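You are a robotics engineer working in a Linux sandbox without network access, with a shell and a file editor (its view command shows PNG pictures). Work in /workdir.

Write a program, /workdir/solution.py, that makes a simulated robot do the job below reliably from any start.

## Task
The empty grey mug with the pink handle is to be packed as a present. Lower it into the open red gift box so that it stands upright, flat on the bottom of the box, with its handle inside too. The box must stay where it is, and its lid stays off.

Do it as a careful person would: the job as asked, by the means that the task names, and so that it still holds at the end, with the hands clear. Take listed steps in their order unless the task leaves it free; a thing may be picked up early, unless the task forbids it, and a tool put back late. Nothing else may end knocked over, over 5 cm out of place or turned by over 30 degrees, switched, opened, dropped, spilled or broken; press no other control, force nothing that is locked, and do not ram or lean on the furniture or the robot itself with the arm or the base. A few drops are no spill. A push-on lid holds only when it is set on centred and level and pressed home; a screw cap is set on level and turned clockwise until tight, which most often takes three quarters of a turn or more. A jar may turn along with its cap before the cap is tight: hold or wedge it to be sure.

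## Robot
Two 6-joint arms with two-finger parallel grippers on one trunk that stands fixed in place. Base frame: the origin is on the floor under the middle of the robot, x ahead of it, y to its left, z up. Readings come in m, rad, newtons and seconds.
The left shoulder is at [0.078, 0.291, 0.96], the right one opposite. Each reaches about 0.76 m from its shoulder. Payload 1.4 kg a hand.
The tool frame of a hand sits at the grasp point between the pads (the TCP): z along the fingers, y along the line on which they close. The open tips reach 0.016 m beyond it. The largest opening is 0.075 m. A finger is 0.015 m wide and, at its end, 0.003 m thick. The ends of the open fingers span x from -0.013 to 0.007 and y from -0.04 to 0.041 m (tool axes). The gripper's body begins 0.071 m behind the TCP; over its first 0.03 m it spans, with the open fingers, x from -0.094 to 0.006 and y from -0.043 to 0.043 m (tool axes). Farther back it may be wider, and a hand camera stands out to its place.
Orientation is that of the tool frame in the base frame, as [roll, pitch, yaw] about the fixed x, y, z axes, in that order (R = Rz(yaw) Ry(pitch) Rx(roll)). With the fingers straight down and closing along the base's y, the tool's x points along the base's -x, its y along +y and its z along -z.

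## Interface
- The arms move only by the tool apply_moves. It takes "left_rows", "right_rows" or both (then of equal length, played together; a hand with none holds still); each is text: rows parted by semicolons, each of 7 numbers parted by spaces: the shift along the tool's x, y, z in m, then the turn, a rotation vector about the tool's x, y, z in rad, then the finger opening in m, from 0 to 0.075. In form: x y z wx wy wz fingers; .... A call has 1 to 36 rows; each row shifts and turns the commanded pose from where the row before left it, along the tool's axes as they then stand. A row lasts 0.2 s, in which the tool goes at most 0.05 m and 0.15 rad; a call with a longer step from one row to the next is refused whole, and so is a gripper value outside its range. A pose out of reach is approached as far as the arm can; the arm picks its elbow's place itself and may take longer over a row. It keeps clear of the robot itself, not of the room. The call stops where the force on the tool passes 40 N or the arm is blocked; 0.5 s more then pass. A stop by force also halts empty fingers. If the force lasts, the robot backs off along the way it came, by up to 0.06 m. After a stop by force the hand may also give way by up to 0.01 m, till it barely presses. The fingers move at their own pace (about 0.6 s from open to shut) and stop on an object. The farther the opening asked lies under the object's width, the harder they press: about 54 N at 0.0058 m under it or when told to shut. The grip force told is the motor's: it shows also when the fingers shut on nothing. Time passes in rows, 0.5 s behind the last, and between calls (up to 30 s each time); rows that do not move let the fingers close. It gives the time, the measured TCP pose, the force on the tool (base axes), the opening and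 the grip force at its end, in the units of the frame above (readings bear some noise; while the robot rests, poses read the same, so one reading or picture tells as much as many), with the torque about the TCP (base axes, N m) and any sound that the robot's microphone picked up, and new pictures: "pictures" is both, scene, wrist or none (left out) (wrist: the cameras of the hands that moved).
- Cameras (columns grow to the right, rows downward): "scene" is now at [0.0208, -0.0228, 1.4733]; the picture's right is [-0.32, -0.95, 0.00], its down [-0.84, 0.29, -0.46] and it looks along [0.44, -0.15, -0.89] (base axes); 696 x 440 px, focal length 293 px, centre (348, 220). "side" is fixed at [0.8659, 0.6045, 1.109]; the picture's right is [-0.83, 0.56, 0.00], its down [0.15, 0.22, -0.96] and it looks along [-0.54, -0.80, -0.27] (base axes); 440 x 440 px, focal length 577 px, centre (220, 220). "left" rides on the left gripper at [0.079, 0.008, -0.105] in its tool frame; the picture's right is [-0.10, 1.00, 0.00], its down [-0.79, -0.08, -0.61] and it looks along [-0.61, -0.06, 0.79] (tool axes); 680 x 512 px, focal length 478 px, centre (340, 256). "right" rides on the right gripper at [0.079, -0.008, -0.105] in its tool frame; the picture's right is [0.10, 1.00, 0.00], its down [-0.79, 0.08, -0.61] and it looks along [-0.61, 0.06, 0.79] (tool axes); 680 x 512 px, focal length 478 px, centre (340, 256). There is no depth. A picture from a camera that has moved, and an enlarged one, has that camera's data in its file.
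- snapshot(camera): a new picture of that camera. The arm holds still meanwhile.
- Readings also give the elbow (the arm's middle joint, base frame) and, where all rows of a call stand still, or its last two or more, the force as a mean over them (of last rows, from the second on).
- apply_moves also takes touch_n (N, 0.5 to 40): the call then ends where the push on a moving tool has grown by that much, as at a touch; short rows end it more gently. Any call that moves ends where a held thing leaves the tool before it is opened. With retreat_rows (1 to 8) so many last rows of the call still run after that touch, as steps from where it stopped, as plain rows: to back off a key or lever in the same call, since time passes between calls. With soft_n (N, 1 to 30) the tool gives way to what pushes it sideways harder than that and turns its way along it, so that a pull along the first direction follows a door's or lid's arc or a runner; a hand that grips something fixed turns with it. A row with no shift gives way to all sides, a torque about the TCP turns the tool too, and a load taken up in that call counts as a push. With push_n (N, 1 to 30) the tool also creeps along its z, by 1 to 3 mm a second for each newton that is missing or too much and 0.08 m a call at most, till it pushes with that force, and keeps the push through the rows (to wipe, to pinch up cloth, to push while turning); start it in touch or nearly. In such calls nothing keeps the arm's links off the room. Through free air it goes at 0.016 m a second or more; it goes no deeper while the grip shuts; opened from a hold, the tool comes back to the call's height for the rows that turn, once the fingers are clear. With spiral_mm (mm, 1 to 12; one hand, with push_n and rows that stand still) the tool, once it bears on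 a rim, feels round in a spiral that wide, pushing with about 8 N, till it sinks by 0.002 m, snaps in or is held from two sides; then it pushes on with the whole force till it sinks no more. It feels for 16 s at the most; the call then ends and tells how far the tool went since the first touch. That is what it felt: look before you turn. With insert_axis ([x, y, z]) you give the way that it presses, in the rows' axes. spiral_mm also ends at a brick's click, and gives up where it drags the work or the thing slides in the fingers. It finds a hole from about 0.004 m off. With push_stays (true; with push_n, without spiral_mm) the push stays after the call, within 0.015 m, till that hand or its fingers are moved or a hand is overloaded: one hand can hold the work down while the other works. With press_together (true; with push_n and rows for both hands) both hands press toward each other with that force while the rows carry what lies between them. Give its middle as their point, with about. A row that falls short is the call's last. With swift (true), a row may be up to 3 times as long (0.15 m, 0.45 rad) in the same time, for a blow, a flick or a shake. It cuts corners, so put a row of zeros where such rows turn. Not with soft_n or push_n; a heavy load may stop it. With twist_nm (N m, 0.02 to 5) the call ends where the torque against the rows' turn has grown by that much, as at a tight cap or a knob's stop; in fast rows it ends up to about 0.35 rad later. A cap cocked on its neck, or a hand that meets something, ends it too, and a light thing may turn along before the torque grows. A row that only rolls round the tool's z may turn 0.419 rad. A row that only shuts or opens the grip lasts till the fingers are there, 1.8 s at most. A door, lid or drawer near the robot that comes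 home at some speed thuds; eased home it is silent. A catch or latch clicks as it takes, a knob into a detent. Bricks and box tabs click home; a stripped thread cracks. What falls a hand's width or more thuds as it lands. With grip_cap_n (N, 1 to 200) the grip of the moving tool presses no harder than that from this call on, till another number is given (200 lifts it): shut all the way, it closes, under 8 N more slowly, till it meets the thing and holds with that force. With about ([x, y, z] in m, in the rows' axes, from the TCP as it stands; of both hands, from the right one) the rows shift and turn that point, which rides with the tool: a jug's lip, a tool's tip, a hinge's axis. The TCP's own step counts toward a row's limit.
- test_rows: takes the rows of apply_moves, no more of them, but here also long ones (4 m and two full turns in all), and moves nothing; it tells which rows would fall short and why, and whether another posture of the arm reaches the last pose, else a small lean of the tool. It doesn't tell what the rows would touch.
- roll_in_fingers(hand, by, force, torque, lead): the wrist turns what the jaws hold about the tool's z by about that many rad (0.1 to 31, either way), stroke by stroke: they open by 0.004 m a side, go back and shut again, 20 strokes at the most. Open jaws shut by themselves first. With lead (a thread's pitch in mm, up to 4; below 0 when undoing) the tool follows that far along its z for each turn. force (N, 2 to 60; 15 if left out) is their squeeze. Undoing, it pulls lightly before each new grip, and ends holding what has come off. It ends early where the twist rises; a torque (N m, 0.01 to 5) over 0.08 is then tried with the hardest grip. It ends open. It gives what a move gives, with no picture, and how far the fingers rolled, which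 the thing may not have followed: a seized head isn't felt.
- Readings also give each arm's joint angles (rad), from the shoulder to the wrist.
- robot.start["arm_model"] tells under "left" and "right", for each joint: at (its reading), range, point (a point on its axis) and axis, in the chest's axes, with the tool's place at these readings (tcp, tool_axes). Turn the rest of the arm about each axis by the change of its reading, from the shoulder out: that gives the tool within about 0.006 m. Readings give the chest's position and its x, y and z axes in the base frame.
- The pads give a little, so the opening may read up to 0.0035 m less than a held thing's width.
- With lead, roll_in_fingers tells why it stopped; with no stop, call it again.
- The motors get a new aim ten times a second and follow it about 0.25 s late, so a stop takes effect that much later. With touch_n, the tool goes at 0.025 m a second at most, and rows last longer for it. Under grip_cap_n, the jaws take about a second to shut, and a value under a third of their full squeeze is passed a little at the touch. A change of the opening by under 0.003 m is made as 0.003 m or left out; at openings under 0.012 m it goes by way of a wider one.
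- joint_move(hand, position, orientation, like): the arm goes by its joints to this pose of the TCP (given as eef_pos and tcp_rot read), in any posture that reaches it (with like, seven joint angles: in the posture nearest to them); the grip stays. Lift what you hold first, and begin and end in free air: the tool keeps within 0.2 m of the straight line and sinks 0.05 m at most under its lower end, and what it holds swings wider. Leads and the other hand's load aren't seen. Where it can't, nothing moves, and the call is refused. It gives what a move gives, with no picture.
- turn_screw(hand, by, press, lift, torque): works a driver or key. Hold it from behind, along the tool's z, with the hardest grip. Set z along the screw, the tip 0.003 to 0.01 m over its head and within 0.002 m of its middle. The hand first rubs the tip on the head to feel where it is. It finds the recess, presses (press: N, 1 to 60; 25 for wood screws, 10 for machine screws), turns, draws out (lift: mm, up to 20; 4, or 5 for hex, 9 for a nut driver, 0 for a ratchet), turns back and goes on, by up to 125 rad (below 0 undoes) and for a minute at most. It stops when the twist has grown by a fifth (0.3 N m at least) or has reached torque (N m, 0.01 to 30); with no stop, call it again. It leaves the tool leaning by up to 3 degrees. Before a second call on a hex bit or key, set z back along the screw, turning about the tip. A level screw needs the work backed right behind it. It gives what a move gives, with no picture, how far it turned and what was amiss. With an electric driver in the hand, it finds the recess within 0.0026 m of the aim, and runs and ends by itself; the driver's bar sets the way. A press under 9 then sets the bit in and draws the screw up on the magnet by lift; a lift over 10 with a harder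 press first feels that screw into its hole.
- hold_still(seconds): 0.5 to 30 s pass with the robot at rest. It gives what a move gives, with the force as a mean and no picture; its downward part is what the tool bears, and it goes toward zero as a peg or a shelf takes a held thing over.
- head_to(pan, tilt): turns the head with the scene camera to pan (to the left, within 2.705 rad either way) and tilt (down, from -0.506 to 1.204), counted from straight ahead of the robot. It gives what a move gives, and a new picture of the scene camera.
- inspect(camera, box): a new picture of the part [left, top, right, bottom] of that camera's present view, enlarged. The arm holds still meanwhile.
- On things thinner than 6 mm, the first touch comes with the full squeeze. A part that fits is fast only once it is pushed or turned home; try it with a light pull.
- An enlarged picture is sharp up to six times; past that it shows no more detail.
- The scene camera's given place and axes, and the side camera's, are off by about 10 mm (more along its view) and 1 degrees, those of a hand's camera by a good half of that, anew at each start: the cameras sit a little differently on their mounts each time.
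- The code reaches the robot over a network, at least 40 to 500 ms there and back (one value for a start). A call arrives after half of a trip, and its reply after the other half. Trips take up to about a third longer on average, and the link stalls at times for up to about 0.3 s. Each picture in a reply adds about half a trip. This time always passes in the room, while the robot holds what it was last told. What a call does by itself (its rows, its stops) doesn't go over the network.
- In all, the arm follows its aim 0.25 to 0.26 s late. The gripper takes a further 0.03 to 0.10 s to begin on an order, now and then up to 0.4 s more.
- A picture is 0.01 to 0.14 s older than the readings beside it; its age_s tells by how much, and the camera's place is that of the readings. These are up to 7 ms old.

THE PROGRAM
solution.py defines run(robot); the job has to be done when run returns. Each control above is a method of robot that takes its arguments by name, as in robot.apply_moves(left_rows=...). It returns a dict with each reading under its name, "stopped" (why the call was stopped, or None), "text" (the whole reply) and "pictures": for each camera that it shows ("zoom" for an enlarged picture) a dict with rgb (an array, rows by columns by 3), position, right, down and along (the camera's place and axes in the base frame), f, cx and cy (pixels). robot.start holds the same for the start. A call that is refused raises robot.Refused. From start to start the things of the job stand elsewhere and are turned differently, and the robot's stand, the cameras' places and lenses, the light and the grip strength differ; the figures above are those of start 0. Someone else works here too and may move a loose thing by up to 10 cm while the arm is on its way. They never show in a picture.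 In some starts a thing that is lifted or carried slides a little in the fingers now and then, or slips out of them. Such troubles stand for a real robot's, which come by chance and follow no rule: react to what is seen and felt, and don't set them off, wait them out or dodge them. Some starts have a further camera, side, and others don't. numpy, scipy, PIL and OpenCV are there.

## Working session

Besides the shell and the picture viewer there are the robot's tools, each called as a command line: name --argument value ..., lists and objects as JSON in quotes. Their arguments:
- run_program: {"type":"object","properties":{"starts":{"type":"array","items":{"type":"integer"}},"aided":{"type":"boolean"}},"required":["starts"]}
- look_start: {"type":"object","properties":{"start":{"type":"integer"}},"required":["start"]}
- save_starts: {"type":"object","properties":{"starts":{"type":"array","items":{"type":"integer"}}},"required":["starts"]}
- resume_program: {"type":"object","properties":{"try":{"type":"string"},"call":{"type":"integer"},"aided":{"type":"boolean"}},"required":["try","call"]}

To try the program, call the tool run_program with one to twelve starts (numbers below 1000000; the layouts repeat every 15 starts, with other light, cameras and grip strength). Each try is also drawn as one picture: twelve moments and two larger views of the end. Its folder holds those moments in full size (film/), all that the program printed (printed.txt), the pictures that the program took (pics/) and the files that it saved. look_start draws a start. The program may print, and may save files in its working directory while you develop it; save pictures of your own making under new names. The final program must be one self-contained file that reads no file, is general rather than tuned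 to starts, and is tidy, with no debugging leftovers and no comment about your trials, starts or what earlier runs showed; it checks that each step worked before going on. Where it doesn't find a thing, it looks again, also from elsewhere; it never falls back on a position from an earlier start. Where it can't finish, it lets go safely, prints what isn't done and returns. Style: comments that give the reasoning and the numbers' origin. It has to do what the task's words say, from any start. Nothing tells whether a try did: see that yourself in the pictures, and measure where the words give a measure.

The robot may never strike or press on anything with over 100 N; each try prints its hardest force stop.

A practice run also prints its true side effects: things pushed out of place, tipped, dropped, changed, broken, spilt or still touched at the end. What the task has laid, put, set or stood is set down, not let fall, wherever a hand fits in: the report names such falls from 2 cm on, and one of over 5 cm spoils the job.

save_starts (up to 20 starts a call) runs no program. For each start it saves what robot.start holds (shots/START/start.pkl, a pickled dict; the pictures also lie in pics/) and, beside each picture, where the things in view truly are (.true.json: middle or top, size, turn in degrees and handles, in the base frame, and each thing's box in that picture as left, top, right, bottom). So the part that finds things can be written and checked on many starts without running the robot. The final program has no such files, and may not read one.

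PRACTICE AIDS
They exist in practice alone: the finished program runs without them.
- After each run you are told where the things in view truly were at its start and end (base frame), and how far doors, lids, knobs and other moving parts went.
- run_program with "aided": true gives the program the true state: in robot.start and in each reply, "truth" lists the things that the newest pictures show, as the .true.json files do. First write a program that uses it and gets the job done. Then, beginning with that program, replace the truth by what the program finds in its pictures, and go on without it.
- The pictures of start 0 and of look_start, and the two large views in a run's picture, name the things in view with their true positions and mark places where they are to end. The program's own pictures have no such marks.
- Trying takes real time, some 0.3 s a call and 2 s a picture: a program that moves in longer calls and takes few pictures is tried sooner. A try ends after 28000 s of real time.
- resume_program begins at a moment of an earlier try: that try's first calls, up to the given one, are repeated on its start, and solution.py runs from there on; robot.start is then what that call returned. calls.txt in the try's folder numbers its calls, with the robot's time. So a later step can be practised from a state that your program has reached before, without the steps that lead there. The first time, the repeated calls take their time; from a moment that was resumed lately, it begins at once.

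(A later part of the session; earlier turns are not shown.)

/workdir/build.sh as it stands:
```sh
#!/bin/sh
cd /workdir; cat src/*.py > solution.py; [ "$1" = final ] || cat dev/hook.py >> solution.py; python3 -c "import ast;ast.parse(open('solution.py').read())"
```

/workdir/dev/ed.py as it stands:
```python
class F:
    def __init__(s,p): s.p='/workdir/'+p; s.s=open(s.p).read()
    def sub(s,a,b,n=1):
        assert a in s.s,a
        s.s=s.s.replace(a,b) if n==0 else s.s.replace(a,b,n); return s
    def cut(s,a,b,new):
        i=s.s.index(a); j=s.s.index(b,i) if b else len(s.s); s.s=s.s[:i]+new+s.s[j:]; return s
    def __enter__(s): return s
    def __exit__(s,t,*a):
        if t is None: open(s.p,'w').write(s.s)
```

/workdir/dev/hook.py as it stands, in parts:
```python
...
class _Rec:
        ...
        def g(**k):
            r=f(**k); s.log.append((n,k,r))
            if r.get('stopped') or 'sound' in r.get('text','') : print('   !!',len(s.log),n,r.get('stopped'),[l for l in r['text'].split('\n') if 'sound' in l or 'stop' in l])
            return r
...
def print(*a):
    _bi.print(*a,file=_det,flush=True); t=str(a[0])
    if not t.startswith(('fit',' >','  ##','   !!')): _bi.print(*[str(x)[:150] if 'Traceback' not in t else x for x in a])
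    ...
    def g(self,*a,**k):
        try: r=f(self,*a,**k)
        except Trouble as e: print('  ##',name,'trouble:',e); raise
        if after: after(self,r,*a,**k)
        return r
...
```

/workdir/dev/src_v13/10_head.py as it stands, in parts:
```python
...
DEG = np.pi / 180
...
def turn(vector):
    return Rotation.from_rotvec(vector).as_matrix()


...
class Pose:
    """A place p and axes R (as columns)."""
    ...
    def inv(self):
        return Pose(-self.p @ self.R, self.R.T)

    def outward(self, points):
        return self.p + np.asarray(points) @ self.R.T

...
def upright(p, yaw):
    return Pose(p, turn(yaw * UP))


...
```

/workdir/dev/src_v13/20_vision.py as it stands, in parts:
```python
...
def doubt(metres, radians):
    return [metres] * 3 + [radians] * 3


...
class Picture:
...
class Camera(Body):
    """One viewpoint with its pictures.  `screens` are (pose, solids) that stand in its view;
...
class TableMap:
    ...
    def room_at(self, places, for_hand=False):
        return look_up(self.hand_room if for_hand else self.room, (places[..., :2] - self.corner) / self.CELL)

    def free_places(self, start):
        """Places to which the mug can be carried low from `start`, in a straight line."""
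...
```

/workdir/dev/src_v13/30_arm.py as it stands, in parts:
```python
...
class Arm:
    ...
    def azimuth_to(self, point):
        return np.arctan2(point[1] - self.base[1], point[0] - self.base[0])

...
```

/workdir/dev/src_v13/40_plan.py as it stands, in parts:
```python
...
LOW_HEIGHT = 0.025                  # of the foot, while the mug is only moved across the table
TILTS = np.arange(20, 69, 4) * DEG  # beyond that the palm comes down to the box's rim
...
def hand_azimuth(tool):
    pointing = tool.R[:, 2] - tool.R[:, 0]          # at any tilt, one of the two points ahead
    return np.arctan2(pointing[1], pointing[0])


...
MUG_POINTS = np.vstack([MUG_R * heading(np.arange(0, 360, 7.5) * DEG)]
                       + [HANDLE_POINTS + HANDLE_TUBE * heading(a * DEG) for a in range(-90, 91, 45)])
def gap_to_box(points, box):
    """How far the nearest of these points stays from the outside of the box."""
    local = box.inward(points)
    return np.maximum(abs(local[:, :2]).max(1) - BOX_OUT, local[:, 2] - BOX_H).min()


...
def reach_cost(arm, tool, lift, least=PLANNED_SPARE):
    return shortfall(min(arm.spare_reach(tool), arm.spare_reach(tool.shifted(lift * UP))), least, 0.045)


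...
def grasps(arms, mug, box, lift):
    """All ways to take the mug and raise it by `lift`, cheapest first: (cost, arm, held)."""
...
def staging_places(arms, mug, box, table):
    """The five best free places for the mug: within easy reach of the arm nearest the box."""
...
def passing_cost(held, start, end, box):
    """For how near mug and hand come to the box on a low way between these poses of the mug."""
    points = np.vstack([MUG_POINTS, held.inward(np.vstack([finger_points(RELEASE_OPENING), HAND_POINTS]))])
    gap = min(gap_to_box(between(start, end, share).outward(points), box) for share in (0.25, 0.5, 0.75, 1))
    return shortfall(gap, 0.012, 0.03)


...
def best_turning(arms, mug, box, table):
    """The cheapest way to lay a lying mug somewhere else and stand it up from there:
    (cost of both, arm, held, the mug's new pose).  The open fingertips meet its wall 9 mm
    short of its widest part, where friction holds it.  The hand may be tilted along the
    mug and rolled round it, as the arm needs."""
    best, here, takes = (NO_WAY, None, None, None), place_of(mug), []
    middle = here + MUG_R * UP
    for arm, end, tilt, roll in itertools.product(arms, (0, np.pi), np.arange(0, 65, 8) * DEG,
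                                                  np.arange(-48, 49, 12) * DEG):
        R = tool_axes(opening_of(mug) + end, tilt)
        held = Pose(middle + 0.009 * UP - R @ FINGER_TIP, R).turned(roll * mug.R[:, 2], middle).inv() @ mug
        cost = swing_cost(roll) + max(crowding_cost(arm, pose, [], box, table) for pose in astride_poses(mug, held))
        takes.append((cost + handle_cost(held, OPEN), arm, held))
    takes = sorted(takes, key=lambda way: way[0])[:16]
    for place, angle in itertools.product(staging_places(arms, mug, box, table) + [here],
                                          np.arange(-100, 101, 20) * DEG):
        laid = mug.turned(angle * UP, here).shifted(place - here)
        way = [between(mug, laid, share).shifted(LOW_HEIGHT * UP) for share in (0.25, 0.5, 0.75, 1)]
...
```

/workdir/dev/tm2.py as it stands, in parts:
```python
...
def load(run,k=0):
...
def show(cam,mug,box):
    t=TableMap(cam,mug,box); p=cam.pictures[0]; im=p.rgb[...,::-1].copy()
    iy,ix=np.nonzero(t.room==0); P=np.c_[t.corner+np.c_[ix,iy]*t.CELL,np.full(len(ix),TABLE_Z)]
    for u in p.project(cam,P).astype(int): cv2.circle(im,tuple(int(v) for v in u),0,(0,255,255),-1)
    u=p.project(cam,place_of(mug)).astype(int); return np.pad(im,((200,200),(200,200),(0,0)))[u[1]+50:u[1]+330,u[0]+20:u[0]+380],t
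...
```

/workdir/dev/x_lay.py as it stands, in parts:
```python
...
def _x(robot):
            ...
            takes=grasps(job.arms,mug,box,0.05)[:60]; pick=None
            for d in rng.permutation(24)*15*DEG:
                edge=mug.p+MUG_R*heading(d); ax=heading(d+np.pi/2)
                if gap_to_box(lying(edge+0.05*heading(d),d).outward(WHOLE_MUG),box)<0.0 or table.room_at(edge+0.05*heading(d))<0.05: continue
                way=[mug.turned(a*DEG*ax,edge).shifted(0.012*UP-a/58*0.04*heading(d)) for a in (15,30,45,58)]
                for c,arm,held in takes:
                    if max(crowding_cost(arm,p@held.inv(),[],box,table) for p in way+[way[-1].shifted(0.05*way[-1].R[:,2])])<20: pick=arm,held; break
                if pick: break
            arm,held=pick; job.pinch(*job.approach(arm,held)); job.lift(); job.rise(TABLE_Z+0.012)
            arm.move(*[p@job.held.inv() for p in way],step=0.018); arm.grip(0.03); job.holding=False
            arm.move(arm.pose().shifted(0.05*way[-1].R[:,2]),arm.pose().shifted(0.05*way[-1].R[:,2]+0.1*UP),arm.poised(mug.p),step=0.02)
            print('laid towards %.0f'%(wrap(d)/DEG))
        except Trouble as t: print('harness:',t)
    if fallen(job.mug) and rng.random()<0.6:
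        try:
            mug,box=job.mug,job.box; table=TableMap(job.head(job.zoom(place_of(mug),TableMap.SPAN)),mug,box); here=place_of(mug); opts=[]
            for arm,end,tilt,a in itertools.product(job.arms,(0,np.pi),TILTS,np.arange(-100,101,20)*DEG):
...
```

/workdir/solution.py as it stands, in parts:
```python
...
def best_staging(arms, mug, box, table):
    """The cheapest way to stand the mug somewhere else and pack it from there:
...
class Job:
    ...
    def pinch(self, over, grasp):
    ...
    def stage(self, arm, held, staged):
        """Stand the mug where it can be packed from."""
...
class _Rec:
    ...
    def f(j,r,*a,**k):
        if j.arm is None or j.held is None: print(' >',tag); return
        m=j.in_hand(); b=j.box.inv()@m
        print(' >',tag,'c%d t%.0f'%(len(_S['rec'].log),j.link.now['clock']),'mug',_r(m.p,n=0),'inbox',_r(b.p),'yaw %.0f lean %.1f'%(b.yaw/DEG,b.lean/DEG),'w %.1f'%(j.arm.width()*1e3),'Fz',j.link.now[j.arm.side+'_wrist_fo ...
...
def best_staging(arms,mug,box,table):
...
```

View /tmp/o.jpg

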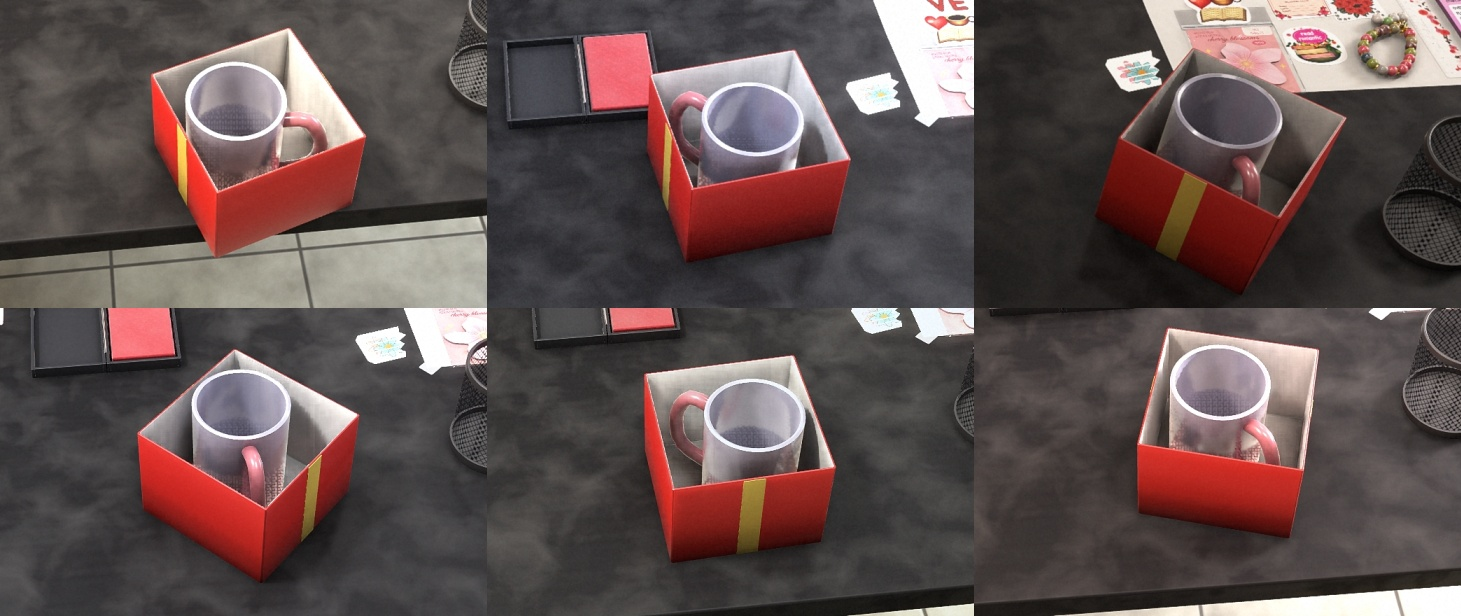

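```bash
cd /workdir && rm -rf dev/src_v14 && cp -r src dev/src_v14 && python3 - <<'EOF'
import sys; sys.path.insert(0,'dev')
from ed import F
with F('dev/x_lay.py') as f:
    f.sub("            arm,held=pick; job.pinch(","            if pick is None:\n                st=best_staging(job.arms,mug,box,table)\n                if st[1]: job.stage(*st[1:])\n                continue\n            arm,held=pick; job.pinch(")
EOF
./build.sh; cat dev/x_lay.py >> solution.py
```

```text
(no output)
```

run_program --starts '[142,143,145,146,147,148,150,152]' --aided true

```text
start 142: the program ran to its end; ended at 584 s after 496 calls; force stops 0; side effects: mug tipped; picture: runs/058_start142/film.png
truly, at the start (base frame, m): mug middle [0.477, 0.16, 0.8], turned 153.0 degrees; gift box middle [0.529, -0.164, 0.798], turned 121.0 degrees; box lid middle [0.54, 0.38, 0.776], turned -90.0 degrees; pen pot middle [0.54, -0.319, 0.799], turned -90.0 degrees
truly, at the end (base frame, m): mug middle [0.523, 0.224, 0.776], turned 163.0 degrees; gift box top [0.529, -0.164, 0.754], turned 121.0 degrees; box lid middle [0.54, 0.38, 0.776], turned -90.0 degrees; pen pot middle [0.54, -0.319, 0.799], turned -90.0 degrees
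truly, parts that move: stapler arm turns from 0 (shut) to 9 (open) degrees: -0 at the start, -0 to -0 on the way, -0 at the end; ink pad lid turns from 0 (shut) to 180 (open) degrees: 180 at the start, 180 to 180 on the way, 180 at the end
e 170 cost 1000.0 0s
turning cost 3.8 left tilt 1 roll 12 to [509.0, 38.0, 750.0] opening 61
Starting over: the left arm was stopped (stopped in row 5 (left hand): the held thing left the tool; the commanded pose is now the measured one).
lying at [525.0, 218.0, 750.0] opening 80 handle 170 cost 1000.0 0s
turning cost 3.8 left tilt 1 roll 12 to [510.0, 38.0, 750.0] opening 60
Starting over: the left arm was stopped (stopped in row 5 (left hand): the held thing left the tool; the commanded pose is now the measured one).
lying at [528.0, 217.0, 750.0] opening 79 handle 168 cost 1000.0 0s
turning cost 3.9 left tilt 1 roll 12 to [513.0, 37.0, 750.0] opening 59
Starting over: the left arm was stopped (stopped in row 5 (left hand): the held thing left the tool; the commanded pose is now the measured one).
lying at [530.0, 217.0, 750.0] opening 78 handle 167 cost 1000.0 0s
turning cost 3.8 left tilt 1 roll 12 to [500.0, 37.0, 750.0] opening 58
Starting over: the left arm was stopped (stopped in row 5 (left hand): the held thing left the tool; the commanded pose is now the measured one).
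lying at [533.0, 216.0, 750.0] opening 76 handle 166 cost 1000.0 0s
turning cost 3.8 left tilt 1 roll 12 to [503.0, 36.0, 750.0] opening 56
Starting over: the fingers don't hold the mug.
lying at [534.0, 216.0, 750.0] opening 77 handle 166 cost 1000.0 0s
turning cost 4.1 left tilt 1 roll 12 to [504.0, 36.0, 750.0] opening 57
Starting over: the left arm was stopped (stopped in row 5 (left hand): the held thing left the tool; the commanded pose is now the measured one).
lying at [536.0, 216.0, 750.0] opening 76 handle 165 cost 1000.0 0s
turning cost 3.8 left tilt 1 roll 12 to [506.0, 36.0, 750.0] opening 56
Starting over: the fingers don't hold the mug.
lying at [538.0, 215.0, 750.0] opening 75 handle 165 cost 1000.0 0s
turning cost 3.8 left tilt 1 roll 12 to [508.0, 35.0, 750.0] opening 55
Starting over: the left arm was stopped (stopped in row 5 (left hand): the held thing left the tool; the commanded pose is now the measured one).
lying at [539.0, 215.0, 750.0] opening 75 handle 164 cost 1000.0 0s
turning cost 4.0 left tilt 1 roll 12 to [509.0, 35.0, 750.0] opening 55
Starting over: the fingers don't hold the mug.
lying at [540.0, 214.0, 750.0] opening 75 handle 164 cost 1000.0 0s
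turning cost 4.1 left tilt 1 roll 12 to [510.0, 34.0, 750.0] opening 55
Starting over: the fingers don't hold the mug.
Not done: the mug is not packed (the fingers don't hold the mug).
calls 496 cpu 72

start 143: the program ran to its end; ended at 218 s after 151 calls; force stops 0; side effects: none; picture: runs/058_start143/film.png
truly, at the start (base frame, m): mug middle [0.576, 0.069, 0.8], turned 40.0 degrees; gift box top [0.53, -0.105, 0.754], turned -144.0 degrees; gift box middle [0.53, -0.105, 0.798], turned -144.0 degrees; pen pot middle [0.54, -0.337, 0.799], turned -90.0 degrees; box lid middle [0.54, 0.33, 0.776], turned -90.0 degrees; torn sticker middle [0.745, -0.327, 0.75], turned -78.0 degrees
truly, at the end (base frame, m): mug middle [0.539, -0.099, 0.804], turned 64.0 degrees; box lid middle [0.54, 0.33, 0.776], turned -90.0 degrees; pen pot middle [0.54, -0.337, 0.799], turned -90.0 degrees
truly, parts that move: stapler arm turns from 0 (shut) to 9 (open) degrees: -0 at the start, -0 to -0 on the way, -0 at the end; ink pad lid turns from 0 (shut) to 180 (open) degrees: 180 at the start, 180 to 180 on the way, 180 at the end
laid towards 120
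HARNESS ENDS at call 40
lying at [584.0, 83.0, 750.0] opening 92 handle 95 cost 0.5 left tilt 20 y_up 56 to [494.0, 83.0, 750.0] 1s
Done: the mug stands in the box, handle inside, and the hands are clear.
calls 151 cpu 15

start 145: the program ran to its end; ended at 328 s after 240 calls; force stops 0; side effects: none; picture: runs/058_start145/film.png
truly, at the start (base frame, m): mug middle [0.677, 0.061, 0.8], turned -70.0 degrees; gift box middle [0.703, -0.146, 0.798], turned -131.0 degrees; box lid middle [0.64, 0.38, 0.776], turned -90.0 degrees; pen pot middle [0.64, -0.478, 0.799], turned -90.0 degrees
truly, at the end (base frame, m): mug middle [0.705, -0.201, 0.804], turned 3.0 degrees
truly, parts that move: stapler arm turns from 0 (shut) to 9 (open) degrees: -0 at the start, -0 to -0 on the way, -0 at the end; ink pad lid turns from 0 (shut) to 180 (open) degrees: 180 at the start, 180 to 180 on the way, 180 at the end; kitchen scale tare button slides from 0 (shut) to 2 (open) mm: -0 at the start, -0 to -0 on the way, -0 at the end; punch button slides from 0 (shut) to 6 (open) mm: -0 at the start, -0 to -0 on the way, -0 at the end
laid towards 90
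laid towards 90
HARNESS ENDS at call 64
lying at [681.0, -54.0, 750.0] opening -93 handle -4 cost 1000.0 0s
turning cost 8.0 left tilt 46 roll 48 to [591.0, 51.0, 750.0] opening -113
lying at [596.0, 41.0, 750.0] opening -114 handle -25 cost 2.4 right tilt 48 y_up 16 to [596.0, -34.0, 750.0] 0s
Done: the mug stands in the box, handle inside, and the hands are clear.
calls 240 cpu 23

start 146: the program ran to its end; ended at 353 s after 218 calls; force stops 0; side effects: none; picture: runs/058_start146/film.png
truly, at the start (base frame, m): mug middle [0.566, 0.118, 0.8], turned -78.0 degrees; box lid middle [0.59, 0.28, 0.776], turned -90.0 degrees; gift box middle [0.6, -0.055, 0.798], turned 69.0 degrees; pen pot middle [0.59, -0.377, 0.799], turned -90.0 degrees
truly, at the end (base frame, m): mug middle [0.6, -0.062, 0.804], turned -83.0 degrees; pen pot middle [0.59, -0.377, 0.799], turned -90.0 degrees; box lid middle [0.59, 0.28, 0.776], turned -90.0 degrees
truly, parts that move: stapler arm turns from 0 (shut) to 9 (open) degrees: -0 at the start, -0 to -0 on the way, -0 at the end; ink pad lid turns from 0 (shut) to 180 (open) degrees: 180 at the start, 180 to 180 on the way, 180 at the end
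HARNESS ENDS at call 154
Done: the mug stands in the box, handle inside, and the hands are clear.
calls 218 cpu 31

start 147: the program ran to its end; ended at 164 s after 98 calls; force stops 0; side effects: none; picture: runs/058_start147/film.png
truly, at the start (base frame, m): mug middle [0.611, 0.026, 0.8], turned 42.0 degrees; gift box middle [0.617, -0.163, 0.798], turned 1.0 degrees; box lid middle [0.64, 0.33, 0.776], turned -90.0 degrees
truly, at the end (base frame, m): mug middle [0.729, -0.071, 0.8], turned 56.0 degrees
truly, parts that move: stapler arm turns from 0 (shut) to 9 (open) degrees: -0 at the start, -0 to -0 on the way, -0 at the end; ink pad lid turns from 0 (shut) to 180 (open) degrees: 180 at the start, 180 to 180 on the way, 180 at the end; kitchen scale tare button slides from 0 (shut) to 2 (open) mm: -0 at the start, -0 to -0 on the way, -0 at the end
harness: the mug is no longer under the hand
laid towards 120
laid towards 135
laid towards 120
HARNESS ENDS at call 84
Starting over: neither arm can take the mug and reach the box with it.
Starting over: neither arm can take the mug and reach the box with it.
Not done: the mug is not packed (neither arm can take the mug and reach the box with it).
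calls 98 cpu 10

start 148: the program ran to its end; ended at 364 s after 224 calls; force stops 0; side effects: none; picture: runs/058_start148/film.png
truly, at the start (base frame, m): mug middle [0.612, 0.029, 0.8], turned -35.0 degrees; gift box middle [0.598, -0.191, 0.798], turned 122.0 degrees; box lid middle [0.64, 0.33, 0.776], turned -90.0 degrees
truly, at the end (base frame, m): mug middle [0.604, -0.199, 0.804], turned -32.0 degrees
truly, parts that move: stapler arm turns from 0 (shut) to 9 (open) degrees: -0 at the start, -0 to -0 on the way, -0 at the end; ink pad lid turns from 0 (shut) to 180 (open) degrees: 180 at the start, 180 to 180 on the way, 180 at the end; kitchen scale tare button slides from 0 (shut) to 2 (open) mm: -0 at the start, -0 to -0 on the way, -0 at the end
laid towards 75
laid towards 105
laid towards 105
HARNESS ENDS at call 104
lying at [652.0, 51.0, 750.0] opening 100 handle 11 cost 11.1 left tilt 64 y_up 32 to [607.0, 21.0, 750.0] 0s
Done: the mug stands in the box, handle inside, and the hands are clear.
calls 224 cpu 25

start 150: the program ran to its end; ended at 229 s after 157 calls; force stops 0; side effects: none; picture: runs/058_start150/film.png
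truly, at the start (base frame, m): mug middle [0.631, 0.139, 0.8], turned 161.0 degrees; gift box middle [0.562, -0.088, 0.798], turned 52.0 degrees; box lid middle [0.59, 0.33, 0.776], turned -90.0 degrees; pen pot middle [0.59, -0.356, 0.799], turned -90.0 degrees
truly, at the end (base frame, m): mug middle [0.56, -0.081, 0.804], turned 174.0 degrees; gift box top [0.562, -0.088, 0.754], turned 52.0 degrees; pen pot middle [0.59, -0.356, 0.799], turned -90.0 degrees; box lid middle [0.59, 0.33, 0.776], turned -90.0 degrees
truly, parts that move: stapler arm turns from 0 (shut) to 9 (open) degrees: -0 at the start, -0 to -0 on the way, -0 at the end; ink pad lid turns from 0 (shut) to 180 (open) degrees: 180 at the start, 180 to 180 on the way, 180 at the end
harness: the mug is no longer where it was
laid towards -135
HARNESS ENDS at call 45
lying at [543.0, 101.0, 750.0] opening -132 handle 139 cost 7.6 left tilt 44 y_up 8 to [528.0, 101.0, 750.0] 0s
Done: the mug stands in the box, handle inside, and the hands are clear.
calls 157 cpu 18

start 152: the program ran to its end; ended at 272 s after 215 calls; force stops 0; side effects: none; picture: runs/058_start152/film.png
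truly, at the start (base frame, m): mug middle [0.475, 0.152, 0.8], turned 71.0 degrees; box lid middle [0.54, 0.33, 0.776], turned -90.0 degrees; gift box middle [0.609, -0.204, 0.798], turned -179.0 degrees
truly, at the end (base frame, m): mug middle [0.62, -0.204, 0.804], turned 27.0 degrees; pen pot middle [0.54, -0.501, 0.799], turned -90.0 degrees; box lid middle [0.54, 0.33, 0.776], turned -90.0 degrees
truly, parts that move: stapler arm turns from 0 (shut) to 9 (open) degrees: -0 at the start, -0 to -0 on the way, -0 at the end; ink pad lid turns from 0 (shut) to 180 (open) degrees: 180 at the start, 180 to 180 on the way, 180 at the end; kitchen scale tare button slides from 0 (shut) to 2 (open) mm: -0 at the start, -0 to -0 on the way, -0 at the end; punch button slides from 0 (shut) to 6 (open) mm: -0 at the start, -0 to -0 on the way, -0 at the end
harness: the mug is no longer under the hand
laid towards 60
HARNESS ENDS at call 49
lying at [543.0, 93.0, 750.0] opening 48 handle 138 cost 1000.0 0s
turning cost 3.4 right tilt 47 roll 1 to [498.0, -27.0, 750.0] opening 48
lying at [503.0, -18.0, 750.0] opening 48 handle 137 cost 3.7 left tilt 52 y_up 24 to [488.0, -18.0, 750.0] 0s
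Done: the mug stands in the box, handle inside, and the hands are clear.
calls 215 cpu 20
```

```bash
cd /workdir && grep -nE "^ > (approach|straddle)|!!|locate" runs/058_start142/detail.txt | sed -n 4,16p | cut -c1-210; python3 - <<'EOF'
import pickle
start,log=pickle.load(open('runs/058_start142/log.pkl','rb'))
print([i+1 for i,(n,k,r) in enumerate(log) if r.get('stopped')])
EOF
grep -H " > straddle" runs/05[1-8]*/detail.txt | sed -E 's/.*runs.([0-9_a-z]*).*(w [0-9.]+ Fz [-0-9.]+).*/\1 \2/' | uniq | tr '\n' ';'; echo; grep -E "survey|staging|plan" runs/058_start147/detail.txt | tail -3 | cut -c1-200
```

```text
73:fit059 c54 locate_hand | 0.97/144 | cam[5.0, -3.0, 2.0] [-0.8, -0.9, 0.2]
74:fit060 c56 locate_hand | 0.92/144 | cam[-3.0, 0.0, 0.0] [-0.1, -0.9, -0.0]
75: > approach c56 t63 mug [477.0, 108.0, 872.0] inbox [87.0, 267.0, 122.2] yaw 145 lean 89.4 w 74.9 Fz 1.8 spare 124 TRUE mug [484.0, 228.0] y174 tilt 89 foot -46 box [529.0, -164.0] y121 clear -327
76: > straddle c64 t73 mug [499.0, 171.0, 790.0] inbox [138.0, 309.8, 40.7] yaw 145 lean 88.8 w 71.4 Fz 10.0 spare 130 off [7.1, -56.6, -52.7] TRUE mug [485.0, 228.0] y174 tilt 89 foot -46 box [529.0, -164.0] y
77:   !! 65 apply_moves stopped in row 5 (left hand): the held thing left the tool; the commanded pose is now the measured one ['stopped in row 5 (left hand): the held thing left the tool; the commanded pose is
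109:fit087 c83 locate_hand | 0.98/144 | cam[0.0, 0.0, -1.0] [0.1, 0.2, 0.1]
110:fit088 c85 locate_hand | 0.92/144 | cam[-3.0, -0.0, 0.0] [0.1, -0.8, 0.0]
111: > approach c85 t97 mug [479.0, 112.0, 871.0] inbox [90.8, 268.6, 121.5] yaw 144 lean 89.1 w 75.0 Fz 0.1 spare 118 TRUE mug [487.0, 228.0] y174 tilt 89 foot -46 box [529.0, -164.0] y121 clear -325
112: > straddle c91 t105 mug [501.0, 171.0, 790.0] inbox [140.1, 308.7, 40.8] yaw 144 lean 89.1 w 70.9 Fz 9.9 spare 122 off [6.4, -56.8, -52.6] TRUE mug [490.0, 228.0] y174 tilt 89 foot -46 box [529.0, -164.0] 
113:   !! 92 apply_moves stopped in row 5 (left hand): the held thing left the tool; the commanded pose is now the measured one ['stopped in row 5 (left hand): the held thing left the tool; the commanded pose i
145:fit115 c110 locate_hand | 0.97/144 | cam[-2.0, -0.0, -1.0] [-0.0, -0.2, -0.1]
146:fit116 c112 locate_hand | 0.93/144 | cam[4.0, -0.0, 2.0] [0.1, 0.7, 0.0]
147: > approach c112 t130 mug [487.0, 112.0, 875.0] inbox [97.6, 264.9, 124.9] yaw 144 lean 89.4 w 74.6 Fz 1.1 spare 105 TRUE mug [491.0, 228.0] y173 tilt 89 foot -46 box [529.0, -164.0] y121 clear -323
[65, 92, 119, 147, 175, 204, 232, 259, 288, 316, 371, 427]
051_start135 w 74.1 Fz 4.0;052_start316 w 73.8 Fz 1.7;054_start133 w 74.0 Fz 3.4;056_start128 w 74.4 Fz 8.4;058_start142 w 71.4 Fz 10.0;058_start142 w 70.9 Fz 9.9;058_start142 w 71.0 Fz 10.1;058_start142 w 71.0 Fz 9.1;058_start142 w 71.0 Fz 10.7;058_start142 w 70.6 Fz 9.4;058_start142 w 70.6 Fz 10.8;058_start142 w 70.7 Fz 9.5;058_start142 w 69.9 Fz 11.1;058_start142 w 70.6 Fz 8.8;058_start142 w 70.6 Fz 8.2;058_start142 w 69.8 Fz 10.3;058_start145 w 73.8 Fz 4.2;058_start152 w 73.9 Fz 4.0;
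fit036 c97 survey | 1.00/176 p[609.9, -179.2, 749.2] y-2 l0.0 d[-8.7, -10.3, -0.8] | 0.97/311 p[712.9, -93.7, 750.8] y76 l0.0 d[-6.6, -10.0, 0.8] | cam[1.0, 1.0, -0.0] [-0.9, 0.7, 0.1]
 > survey packed False ('mug', [0.729, -0.071, 0.8], 56.0, 0, 0.75)
 > no staging
```

```bash
cd /workdir && cat > /tmp/e10.py <<'EOF'
import sys; sys.path.insert(0,'dev')
from ed import F
with F('src/40_plan.py') as f:
    f.sub('''    short of its widest part, where friction holds it.  The hand may be tilted along the
    mug and rolled round it, as the arm needs."""
''','''    short of its widest part, where friction holds it.  The hand is tilted along the mug, so
    that the pads' edges bear and not their points, and rolled round it as the arm needs."""
''')
    f.sub('''    for arm, end, tilt, roll in itertools.product(arms, (0, np.pi), np.arange(0, 65, 8) * DEG,
                                                  np.arange(-48, 49, 12) * DEG):
''','''    for arm, end, tilt, roll in itertools.product(arms, (0, np.pi), TILTS[::2], np.arange(-48, 49, 12) * DEG):
''')
EOF
python3 /tmp/e10.py
cat > dev/st2.py <<'EOF'
import sys; A=sys.argv[:]; sys.argv=['x']
exec(open('dev/cov.py').read()); exec(open('dev/tm2.py').read().split('\n',1)[1])
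d='runs/058_start147'; f=sorted(glob.glob(d+'/pics/*_zoom.png'))[-1]
j=json.load(open(f[:-3]+'json')); j['rgb']=cv2.imread(f)[...,::-1].copy(); p=Picture(j)
cam=Camera(Pose(p.told.p+(.001,.001,0),turn(np.array([-.9,.7,.1])*DEG)@p.told.R),doubt(1,1),[p])
box=upright((.6099,-.1792,.75),-2*DEG); mug=upright((.7129,-.0937,.75),76*DEG)
im,t=show(cam,mug,box); cv2.imwrite('/tmp/o.jpg',cv2.resize(im,None,fx=1.6,fy=1.6))
G=grasps(arms,mug,box,LOW_HEIGHT); print('grasps',len(G),[(round(g[0]),g[1].side) for g in G[:5]],'gap',gap_to_box(mug.outward(MUG_POINTS),box),'room',t.room_at(mug.p))
print(len(t.free_places(mug.p)),[np.round(p[:2],3) for p in staging_places(arms,mug,box,t)])
for place in staging_places(arms,mug,box,t):
    print([(round(reach_cost(a,upright(place,a.azimuth_to(place)-hand_azimuth(h.inv()))@h.inv(),LOW_HEIGHT)),round(passing_cost(h,mug,upright(place,a.azimuth_to(place)-hand_azimuth(h.inv())),box))) for c,a,h in G[:5]])
EOF
python3 dev/st2.py; (python3 dev/cov4.py 0 > /tmp/c0.txt &  python3 dev/cov4.py 1 > /tmp/c1.txt; wait); cat /tmp/c0.txt /tmp/c1.txt; python3 dev/pl2.py 058_start142 053_start134 056_start128
```

```text
grasps 0 [] gap 0.0025936107593846763 room 0.14874418
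344 [array([ 0.593, -0.004]), array([0.593, 0.041]), array([ 0.638, -0.004]), array([0.593, 0.086]), array([0.638, 0.041])]
[]
[]
[]
[]
[]
covered 1.0 turns [ 4 22  4]
45 11 [585. 110.] dir   27 gap  19 | (1000) turn 73 l t31 -> 67 by 42 | right 1000 None 7.9s
covered 0.9666666666666667 turns [14 14  2]
058_start142 [503. 221.] dir 86 right 1000 turn 6 right tilt 51 roll 24 -> [503.  41.] 46 1s
053_start134 [ 679. -134.] dir -96 right 1000 turn 1000 0s
056_start128 [490. 162.] dir 123 right 1000 turn 1 left tilt 22 roll 2 -> [490.  87.] 143 1s
```

View /tmp/o.jpg

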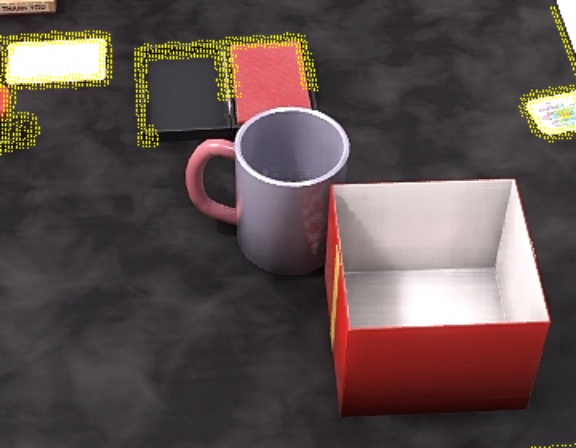

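```bash
cd /workdir && rm -rf dev/src_v15 && cp -r src dev/src_v15 && ./build.sh final && awk 'length>118{print FILENAME": "FNR": "length}' solution.py
cat > dev/unused.py <<'EOF'
import ast,collections
t=ast.parse(open('/workdir/solution.py').read()); names=set(); use=collections.Counter()
for n in ast.walk(t):
    if isinstance(n,(ast.FunctionDef,ast.ClassDef)): names.add(n.name)
    if isinstance(n,ast.arg): names.add(n.arg)
    if isinstance(n,ast.alias): names.add(n.asname or n.name)
    if isinstance(n,(ast.Name,ast.Attribute)):
        k=n.id if isinstance(n,ast.Name) else n.attr
        if isinstance(n.ctx,ast.Store): names.add(k)
        else: use[k]+=1
print([n for n in names if not use[n]])
EOF
python3 dev/unused.py; grep -n -i -E "trial|start [0-9]|earlier run|debug|todo|truth|harness|open\(" solution.py; wc -l solution.py; sed -n '/    def straddle/,/    def note_grip/p;/    def let_go/,/    def pack/p;/    def advance/,$p' solution.py
```

```text
['__matmul__', 'run', '_']
1788 solution.py
    def straddle(self, over, grasp):
        """Aimed 3 mm too deep, both fingertips are sure to bear on the wall."""
        self.arm.settle(over)
        self.arm.move(grasp, step=0.008)
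        self.arm.settle(grasp.shifted(-0.003 * off_axis(self.mug, grasp)))
        self.arm.grip(ASTRIDE_OPENING)
        self.note_grip()

    def note_grip(self):
    def let_go(self):
        self.arm.grip(OPEN if self.astride else RELEASE_OPENING)
        self.holding = False
        hand = self.arm.pose()
        self.arm.move(hand.shifted(0.06 * (off_axis(self.in_hand(), hand) if self.astride else self.mug.R[:, 2])),
                      step=0.01)

    def choose_yaw(self, lift):
        cost, mug = best_seat(self.arm, self.held, self.box, lift, LEAST_SPARE)
        if cost >= NO_WAY:
            raise Trouble("held like this, the mug doesn't go into the box")
        return mug.yaw

    def tow_box(self, mug, play):
        """If the falling mug has knocked the box away, draw it back by the mug that now hangs in
        it, which bears low on its walls and can't tip it.  Returns where the mug is then to stand."""
        back = (self.home - self.box.p) * (1, 1, 0)
        hanging = mug.shifted(back + 0.04 * UP)
        # The mug crosses its play before it meets a wall.
        farthest = hanging.shifted(self.box.R @ (play * np.clip(back @ self.box.R / 0.005, -1, 1)))
        if (not self.dropped or np.linalg.norm(back) < KNOCKED
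                or self.arm.spare_reach(farthest @ self.held.inv()) < LEAST_SPARE):
            return mug
        self.carry(farthest)
        self.steer(farthest)
        self.box = box_body(self.box.shifted(back), self.box.doubt)
        self.steer(hanging)
        return mug.shifted(back)

    def pack(self, arm, held, table):
    def advance(self):
        """Pack the mug or, if that would stretch the arm or cramp the hand, move it to a better place."""
        table = TableMap(self.head(self.zoom(place_of(self.mug), TableMap.SPAN)), self.mug, self.box)
        if fallen(self.mug):
            cost, *righting = best_righting(self.arms, self.mug, self.box, table)
            if cost > COMFORTABLE and on_its_side(self.mug):
                turning_cost, *turning = best_turning(self.arms, self.mug, self.box, table)
                if turning_cost + 3 + 8 * self.turnings < min(cost, NO_WAY):    # each move must pay better
                    return self.turn_round(*turning)
            if cost >= NO_WAY:
                raise Trouble("the mug lies where neither arm can stand it up")
            return self.stand_up(*righting)
        cost, arm, held = best_packing(self.arms, self.mug, self.box)
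        if cost > COMFORTABLE:
            staged_cost, *staging = best_staging(self.arms, self.mug, self.box, table)
            if staged_cost + 3 + 8 * self.stagings < min(cost, NO_WAY):
                return self.stage(*staging)
        if cost >= NO_WAY:
            raise Trouble("neither arm can take the mug and reach the box with it")
        self.pack(arm, held, table)


def run(robot):
    job, reasons = Job(robot), ["it doesn't stand in the box"]
    for rounds_left in range(ROUNDS, -1, -1):
        try:
            job.withdraw()
            job.survey()
            if job.packed():
                print("Done: the mug stands in the box, handle inside, and the hands are clear.")
                if not job.lowered:
                    print("But it slipped from the fingers and fell the last of the way.")
                shift = np.linalg.norm(job.box.p - job.home)
                if shift > KNOCKED:
                    print("But the box has been knocked %.0f mm out of place." % (1000 * shift))
                return
            if rounds_left:
                job.advance()
        except Trouble as trouble:
            reasons.append(str(trouble))
            if job.arm is None and reasons[-3:] == [reasons[-1]] * 3:     # with nothing touched, nothing will change
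                break
            print("Starting over: %s." % trouble)
    print("Not done: the mug is not packed (%s)." % reasons[-1])
```

run_program --starts '[324,325,326,327,328,329,330,331,332,333,334,335]'

```text
start 324: the program ran to its end; ended at 100 s after 75 calls; force stops 0; side effects: none; picture: runs/059_start324/film.png
truly, at the start (base frame, m): mug middle [0.557, 0.02, 0.8], turned -127.0 degrees; gift box middle [0.595, -0.158, 0.798], turned -137.0 degrees; box lid middle [0.59, 0.33, 0.776], turned -90.0 degrees
truly, at the end (base frame, m): mug middle [0.591, -0.162, 0.804], turned -118.0 degrees; box lid middle [0.59, 0.33, 0.776], turned -90.0 degrees; pen pot middle [0.625, -0.4, 0.799], turned -90.0 degrees
truly, parts that move: ink pad lid turns from 0 (shut) to 180 (open) degrees: 180 at the start, 180 to 180 on the way, 180 at the end; stapler arm turns from 0 (shut) to 9 (open) degrees: -0 at the start, -0 to -0 on the way, -0 at the end; punch button slides from 0 (shut) to 6 (open) mm: -0 at the start, -0 to -0 on the way, -0 at the end
Done: the mug stands in the box, handle inside, and the hands are clear.

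start 325: the program ran to its end; ended at 218 s after 128 calls; force stops 0; side effects: none; picture: runs/059_start325/film.png
truly, at the start (base frame, m): mug middle [0.677, 0.061, 0.8], turned -70.0 degrees; gift box middle [0.703, -0.146, 0.798], turned -131.0 degrees; pen pot middle [0.64, -0.478, 0.799], turned -90.0 degrees
truly, at the end (base frame, m): mug middle [0.703, -0.15, 0.804], turned -107.0 degrees
truly, parts that move: stapler arm turns from 0 (shut) to 9 (open) degrees: -0 at the start, -0 to -0 on the way, -0 at the end; ink pad lid turns from 0 (shut) to 180 (open) degrees: 180 at the start, 180 to 180 on the way, 180 at the end; punch button slides from 0 (shut) to 6 (open) mm: -0 at the start, -0 to -0 on the way, -0 at the end; kitchen scale tare button slides from 0 (shut) to 2 (open) mm: -0 at the start, -0 to -0 on the way, -0 at the end
Starting over: the mug is no longer under the hand.
Done: the mug stands in the box, handle inside, and the hands are clear.

start 326: the program ran to its end; ended at 122 s after 90 calls; force stops 0; side effects: none; picture: runs/059_start326/film.png
truly, at the start (base frame, m): mug middle [0.566, 0.118, 0.8], turned -78.0 degrees; gift box middle [0.6, -0.055, 0.798], turned 69.0 degrees; pen pot middle [0.59, -0.377, 0.799], turned -90.0 degrees; box lid middle [0.59, 0.28, 0.776], turned -90.0 degrees
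truly, at the end (base frame, m): mug middle [0.599, -0.066, 0.804], turned -85.0 degrees; pen pot middle [0.59, -0.377, 0.799], turned -90.0 degrees
truly, parts that move: stapler arm turns from 0 (shut) to 9 (open) degrees: -0 at the start, -0 to -0 on the way, -0 at the end; ink pad lid turns from 0 (shut) to 180 (open) degrees: 180 at the start, 180 to 180 on the way, 180 at the end
Starting over: the mug is no longer under the hand.
Done: the mug stands in the box, handle inside, and the hands are clear.

start 327: the program ran to its end; ended at 168 s after 127 calls; force stops 0; side effects: none; picture: runs/059_start327/film.png
truly, at the start (base frame, m): mug middle [0.611, 0.026, 0.8], turned 42.0 degrees; gift box middle [0.617, -0.163, 0.798], turned 1.0 degrees; box lid middle [0.64, 0.33, 0.776], turned -90.0 degrees
truly, at the end (base frame, m): mug middle [0.631, -0.162, 0.804], turned 31.0 degrees
truly, parts that move: ink pad lid turns from 0 (shut) to 180 (open) degrees: 180 at the start, 180 to 180 on the way, 180 at the end; stapler arm turns from 0 (shut) to 9 (open) degrees: -0 at the start, -0 to -0 on the way, -0 at the end; kitchen scale tare button slides from 0 (shut) to 2 (open) mm: -0 at the start, -0 to -0 on the way, -0 at the end
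Starting over: the mug is no longer under the hand.
Done: the mug stands in the box, handle inside, and the hands are clear.

start 328: the program ran to its end; ended at 91 s after 72 calls; force stops 0; side effects: none; picture: runs/059_start328/film.png
truly, at the start (base frame, m): mug middle [0.612, 0.029, 0.8], turned -35.0 degrees; gift box top [0.598, -0.191, 0.754], turned 122.0 degrees; gift box middle [0.598, -0.191, 0.798], turned 122.0 degrees; box lid middle [0.64, 0.33, 0.776], turned -90.0 degrees; pen pot middle [0.712, -0.4, 0.799], turned -90.0 degrees
truly, at the end (base frame, m): mug middle [0.604, -0.197, 0.804], turned -33.0 degrees; gift box top [0.598, -0.191, 0.754], turned 122.0 degrees
truly, parts that move: ink pad lid turns from 0 (shut) to 180 (open) degrees: 180 at the start, 180 to 180 on the way, 180 at the end; stapler arm turns from 0 (shut) to 9 (open) degrees: -0 at the start, -0 to -0 on the way, -0 at the end
Done: the mug stands in the box, handle inside, and the hands are clear.

start 329: the program ran to its end; ended at 133 s after 105 calls; force stops 0; side effects: none; picture: runs/059_start329/film.png
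truly, at the start (base frame, m): mug middle [0.686, -0.023, 0.8], turned -64.0 degrees; gift box middle [0.546, -0.244, 0.798], turned 149.0 degrees
truly, at the end (base frame, m): mug middle [0.546, -0.251, 0.804], turned -95.0 degrees; pen pot middle [0.59, -0.53, 0.799], turned -90.0 degrees; gift box middle [0.546, -0.244, 0.799], turned 149.0 degrees; box lid middle [0.59, 0.33, 0.776], turned -90.0 degrees
truly, parts that move: stapler arm turns from 0 (shut) to 9 (open) degrees: -0 at the start, -0 to -0 on the way, -0 at the end; ink pad lid turns from 0 (shut) to 180 (open) degrees: 180 at the start, 180 to 180 on the way, 180 at the end; kitchen scale tare button slides from 0 (shut) to 2 (open) mm: -0 at the start, -0 to -0 on the way, -0 at the end
Done: the mug stands in the box, handle inside, and the hands are clear.

start 330: the program ran to its end; ended at 136 s after 89 calls; force stops 0; side effects: none; picture: runs/059_start330/film.png
truly, at the start (base frame, m): mug middle [0.631, 0.139, 0.8], turned 161.0 degrees; box lid middle [0.59, 0.33, 0.776], turned -90.0 degrees; gift box middle [0.562, -0.088, 0.798], turned 52.0 degrees
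truly, at the end (base frame, m): mug middle [0.56, -0.084, 0.804], turned 166.0 degrees; gift box top [0.562, -0.088, 0.754], turned 52.0 degrees; pen pot middle [0.59, -0.356, 0.799], turned -90.0 degrees; box lid middle [0.59, 0.33, 0.776], turned -90.0 degrees
truly, parts that move: stapler arm turns from 0 (shut) to 9 (open) degrees: -0 at the start, -0 to -0 on the way, -0 at the end; ink pad lid turns from 0 (shut) to 180 (open) degrees: 180 at the start, 180 to 180 on the way, 180 at the end
Starting over: the left arm was stopped (stopped in row 2 (left hand): the held thing left the tool; the commanded pose is now the measured one).
Done: the mug stands in the box, handle inside, and the hands are clear.

start 331: the program ran to its end; ended at 169 s after 116 calls; force stops 0; side effects: none; picture: runs/059_start331/film.png
truly, at the start (base frame, m): mug middle [0.667, 0.09, 0.8], turned -133.0 degrees; gift box top [0.592, -0.109, 0.754], turned -150.0 degrees; box lid middle [0.64, 0.28, 0.776], turned -90.0 degrees; gift box middle [0.592, -0.109, 0.798], turned -150.0 degrees
truly, at the end (base frame, m): mug middle [0.588, -0.111, 0.804], turned -131.0 degrees
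truly, parts that move: stapler arm turns from 0 (shut) to 9 (open) degrees: -0 at the start, -0 to -0 on the way, -0 at the end; ink pad lid turns from 0 (shut) to 180 (open) degrees: 180 at the start, 180 to 180 on the way, 180 at the end
Done: the mug stands in the box, handle inside, and the hands are clear.

start 332: the program ran to its end; ended at 108 s after 69 calls; force stops 0; side effects: none; picture: runs/059_start332/film.png
truly, at the start (base frame, m): mug middle [0.475, 0.152, 0.8], turned 71.0 degrees; box lid middle [0.54, 0.33, 0.776], turned -90.0 degrees; gift box middle [0.609, -0.204, 0.798], turned -179.0 degrees
truly, at the end (base frame, m): mug middle [0.62, -0.202, 0.804], turned 28.0 degrees; pen pot middle [0.54, -0.501, 0.799], turned -90.0 degrees; box lid middle [0.54, 0.33, 0.776], turned -90.0 degrees
truly, parts that move: stapler arm turns from 0 (shut) to 9 (open) degrees: -0 at the start, -0 to -0 on the way, -0 at the end; ink pad lid turns from 0 (shut) to 180 (open) degrees: 180 at the start, 180 to 180 on the way, 180 at the end; kitchen scale tare button slides from 0 (shut) to 2 (open) mm: -0 at the start, -0 to -0 on the way, -0 at the end; punch button slides from 0 (shut) to 6 (open) mm: -0 at the start, -0 to -0 on the way, -0 at the end
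Done: the mug stands in the box, handle inside, and the hands are clear.

start 333: the program ran to its end; ended at 108 s after 75 calls; force stops 0; side effects: none; picture: runs/059_start333/film.png
truly, at the start (base frame, m): mug middle [0.509, -0.052, 0.8], turned -131.0 degrees; box lid middle [0.59, 0.28, 0.776], turned -90.0 degrees; gift box middle [0.599, -0.411, 0.798], turned 46.0 degrees; pen pot middle [0.59, -0.571, 0.799], turned -90.0 degrees
truly, at the end (base frame, m): mug middle [0.597, -0.404, 0.804], turned 162.0 degrees; gift box middle [0.599, -0.411, 0.799], turned 46.0 degrees; pen pot middle [0.59, -0.571, 0.799], turned -90.0 degrees; box lid middle [0.59, 0.28, 0.776], turned -90.0 degrees
truly, parts that move: ink pad lid turns from 0 (shut) to 180 (open) degrees: 180 at the start, 180 to 180 on the way, 180 at the end; stapler arm turns from 0 (shut) to 9 (open) degrees: -0 at the start, -0 to -0 on the way, -0 at the end
Done: the mug stands in the box, handle inside, and the hands are clear.

start 334: the program ran to its end; ended at 174 s after 136 calls; force stops 0; side effects: none; picture: runs/059_start334/film.png
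truly, at the start (base frame, m): mug middle [0.634, 0.052, 0.8], turned -112.0 degrees; gift box middle [0.653, -0.156, 0.798], turned -41.0 degrees
truly, at the end (base frame, m): mug middle [0.654, -0.159, 0.804], turned -108.0 degrees
truly, parts that move: stapler arm turns from 0 (shut) to 9 (open) degrees: -0 at the start, -0 to -0 on the way, -0 at the end; ink pad lid turns from 0 (shut) to 180 (open) degrees: 180 at the start, 180 to 180 on the way, 180 at the end; kitchen scale tare button slides from 0 (shut) to 2 (open) mm: -0 at the start, -0 to -0 on the way, -0 at the end; punch button slides from 0 (shut) to 6 (open) mm: -0 at the start, -0 to -0 on the way, -0 at the end
Starting over: the mug is no longer under the hand.
Done: the mug stands in the box, handle inside, and the hands are clear.

start 335: the program ran to its end; ended at 101 s after 82 calls; force stops 0; side effects: none; picture: runs/059_start335/film.png
truly, at the start (base frame, m): mug middle [0.617, 0.091, 0.8], turned 33.0 degrees; gift box middle [0.643, -0.128, 0.798], turned -88.0 degrees; box lid middle [0.64, 0.33, 0.776], turned -90.0 degrees
truly, at the end (base frame, m): mug middle [0.655, -0.127, 0.804], turned 27.0 degrees
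truly, parts that move: ink pad lid turns from 0 (shut) to 180 (open) degrees: 180 at the start, 180 to 180 on the way, 180 at the end; stapler arm turns from 0 (shut) to 9 (open) degrees: -0 at the start, -0 to -0 on the way, -0 at the end
Done: the mug stands in the box, handle inside, and the hands are clear.
```

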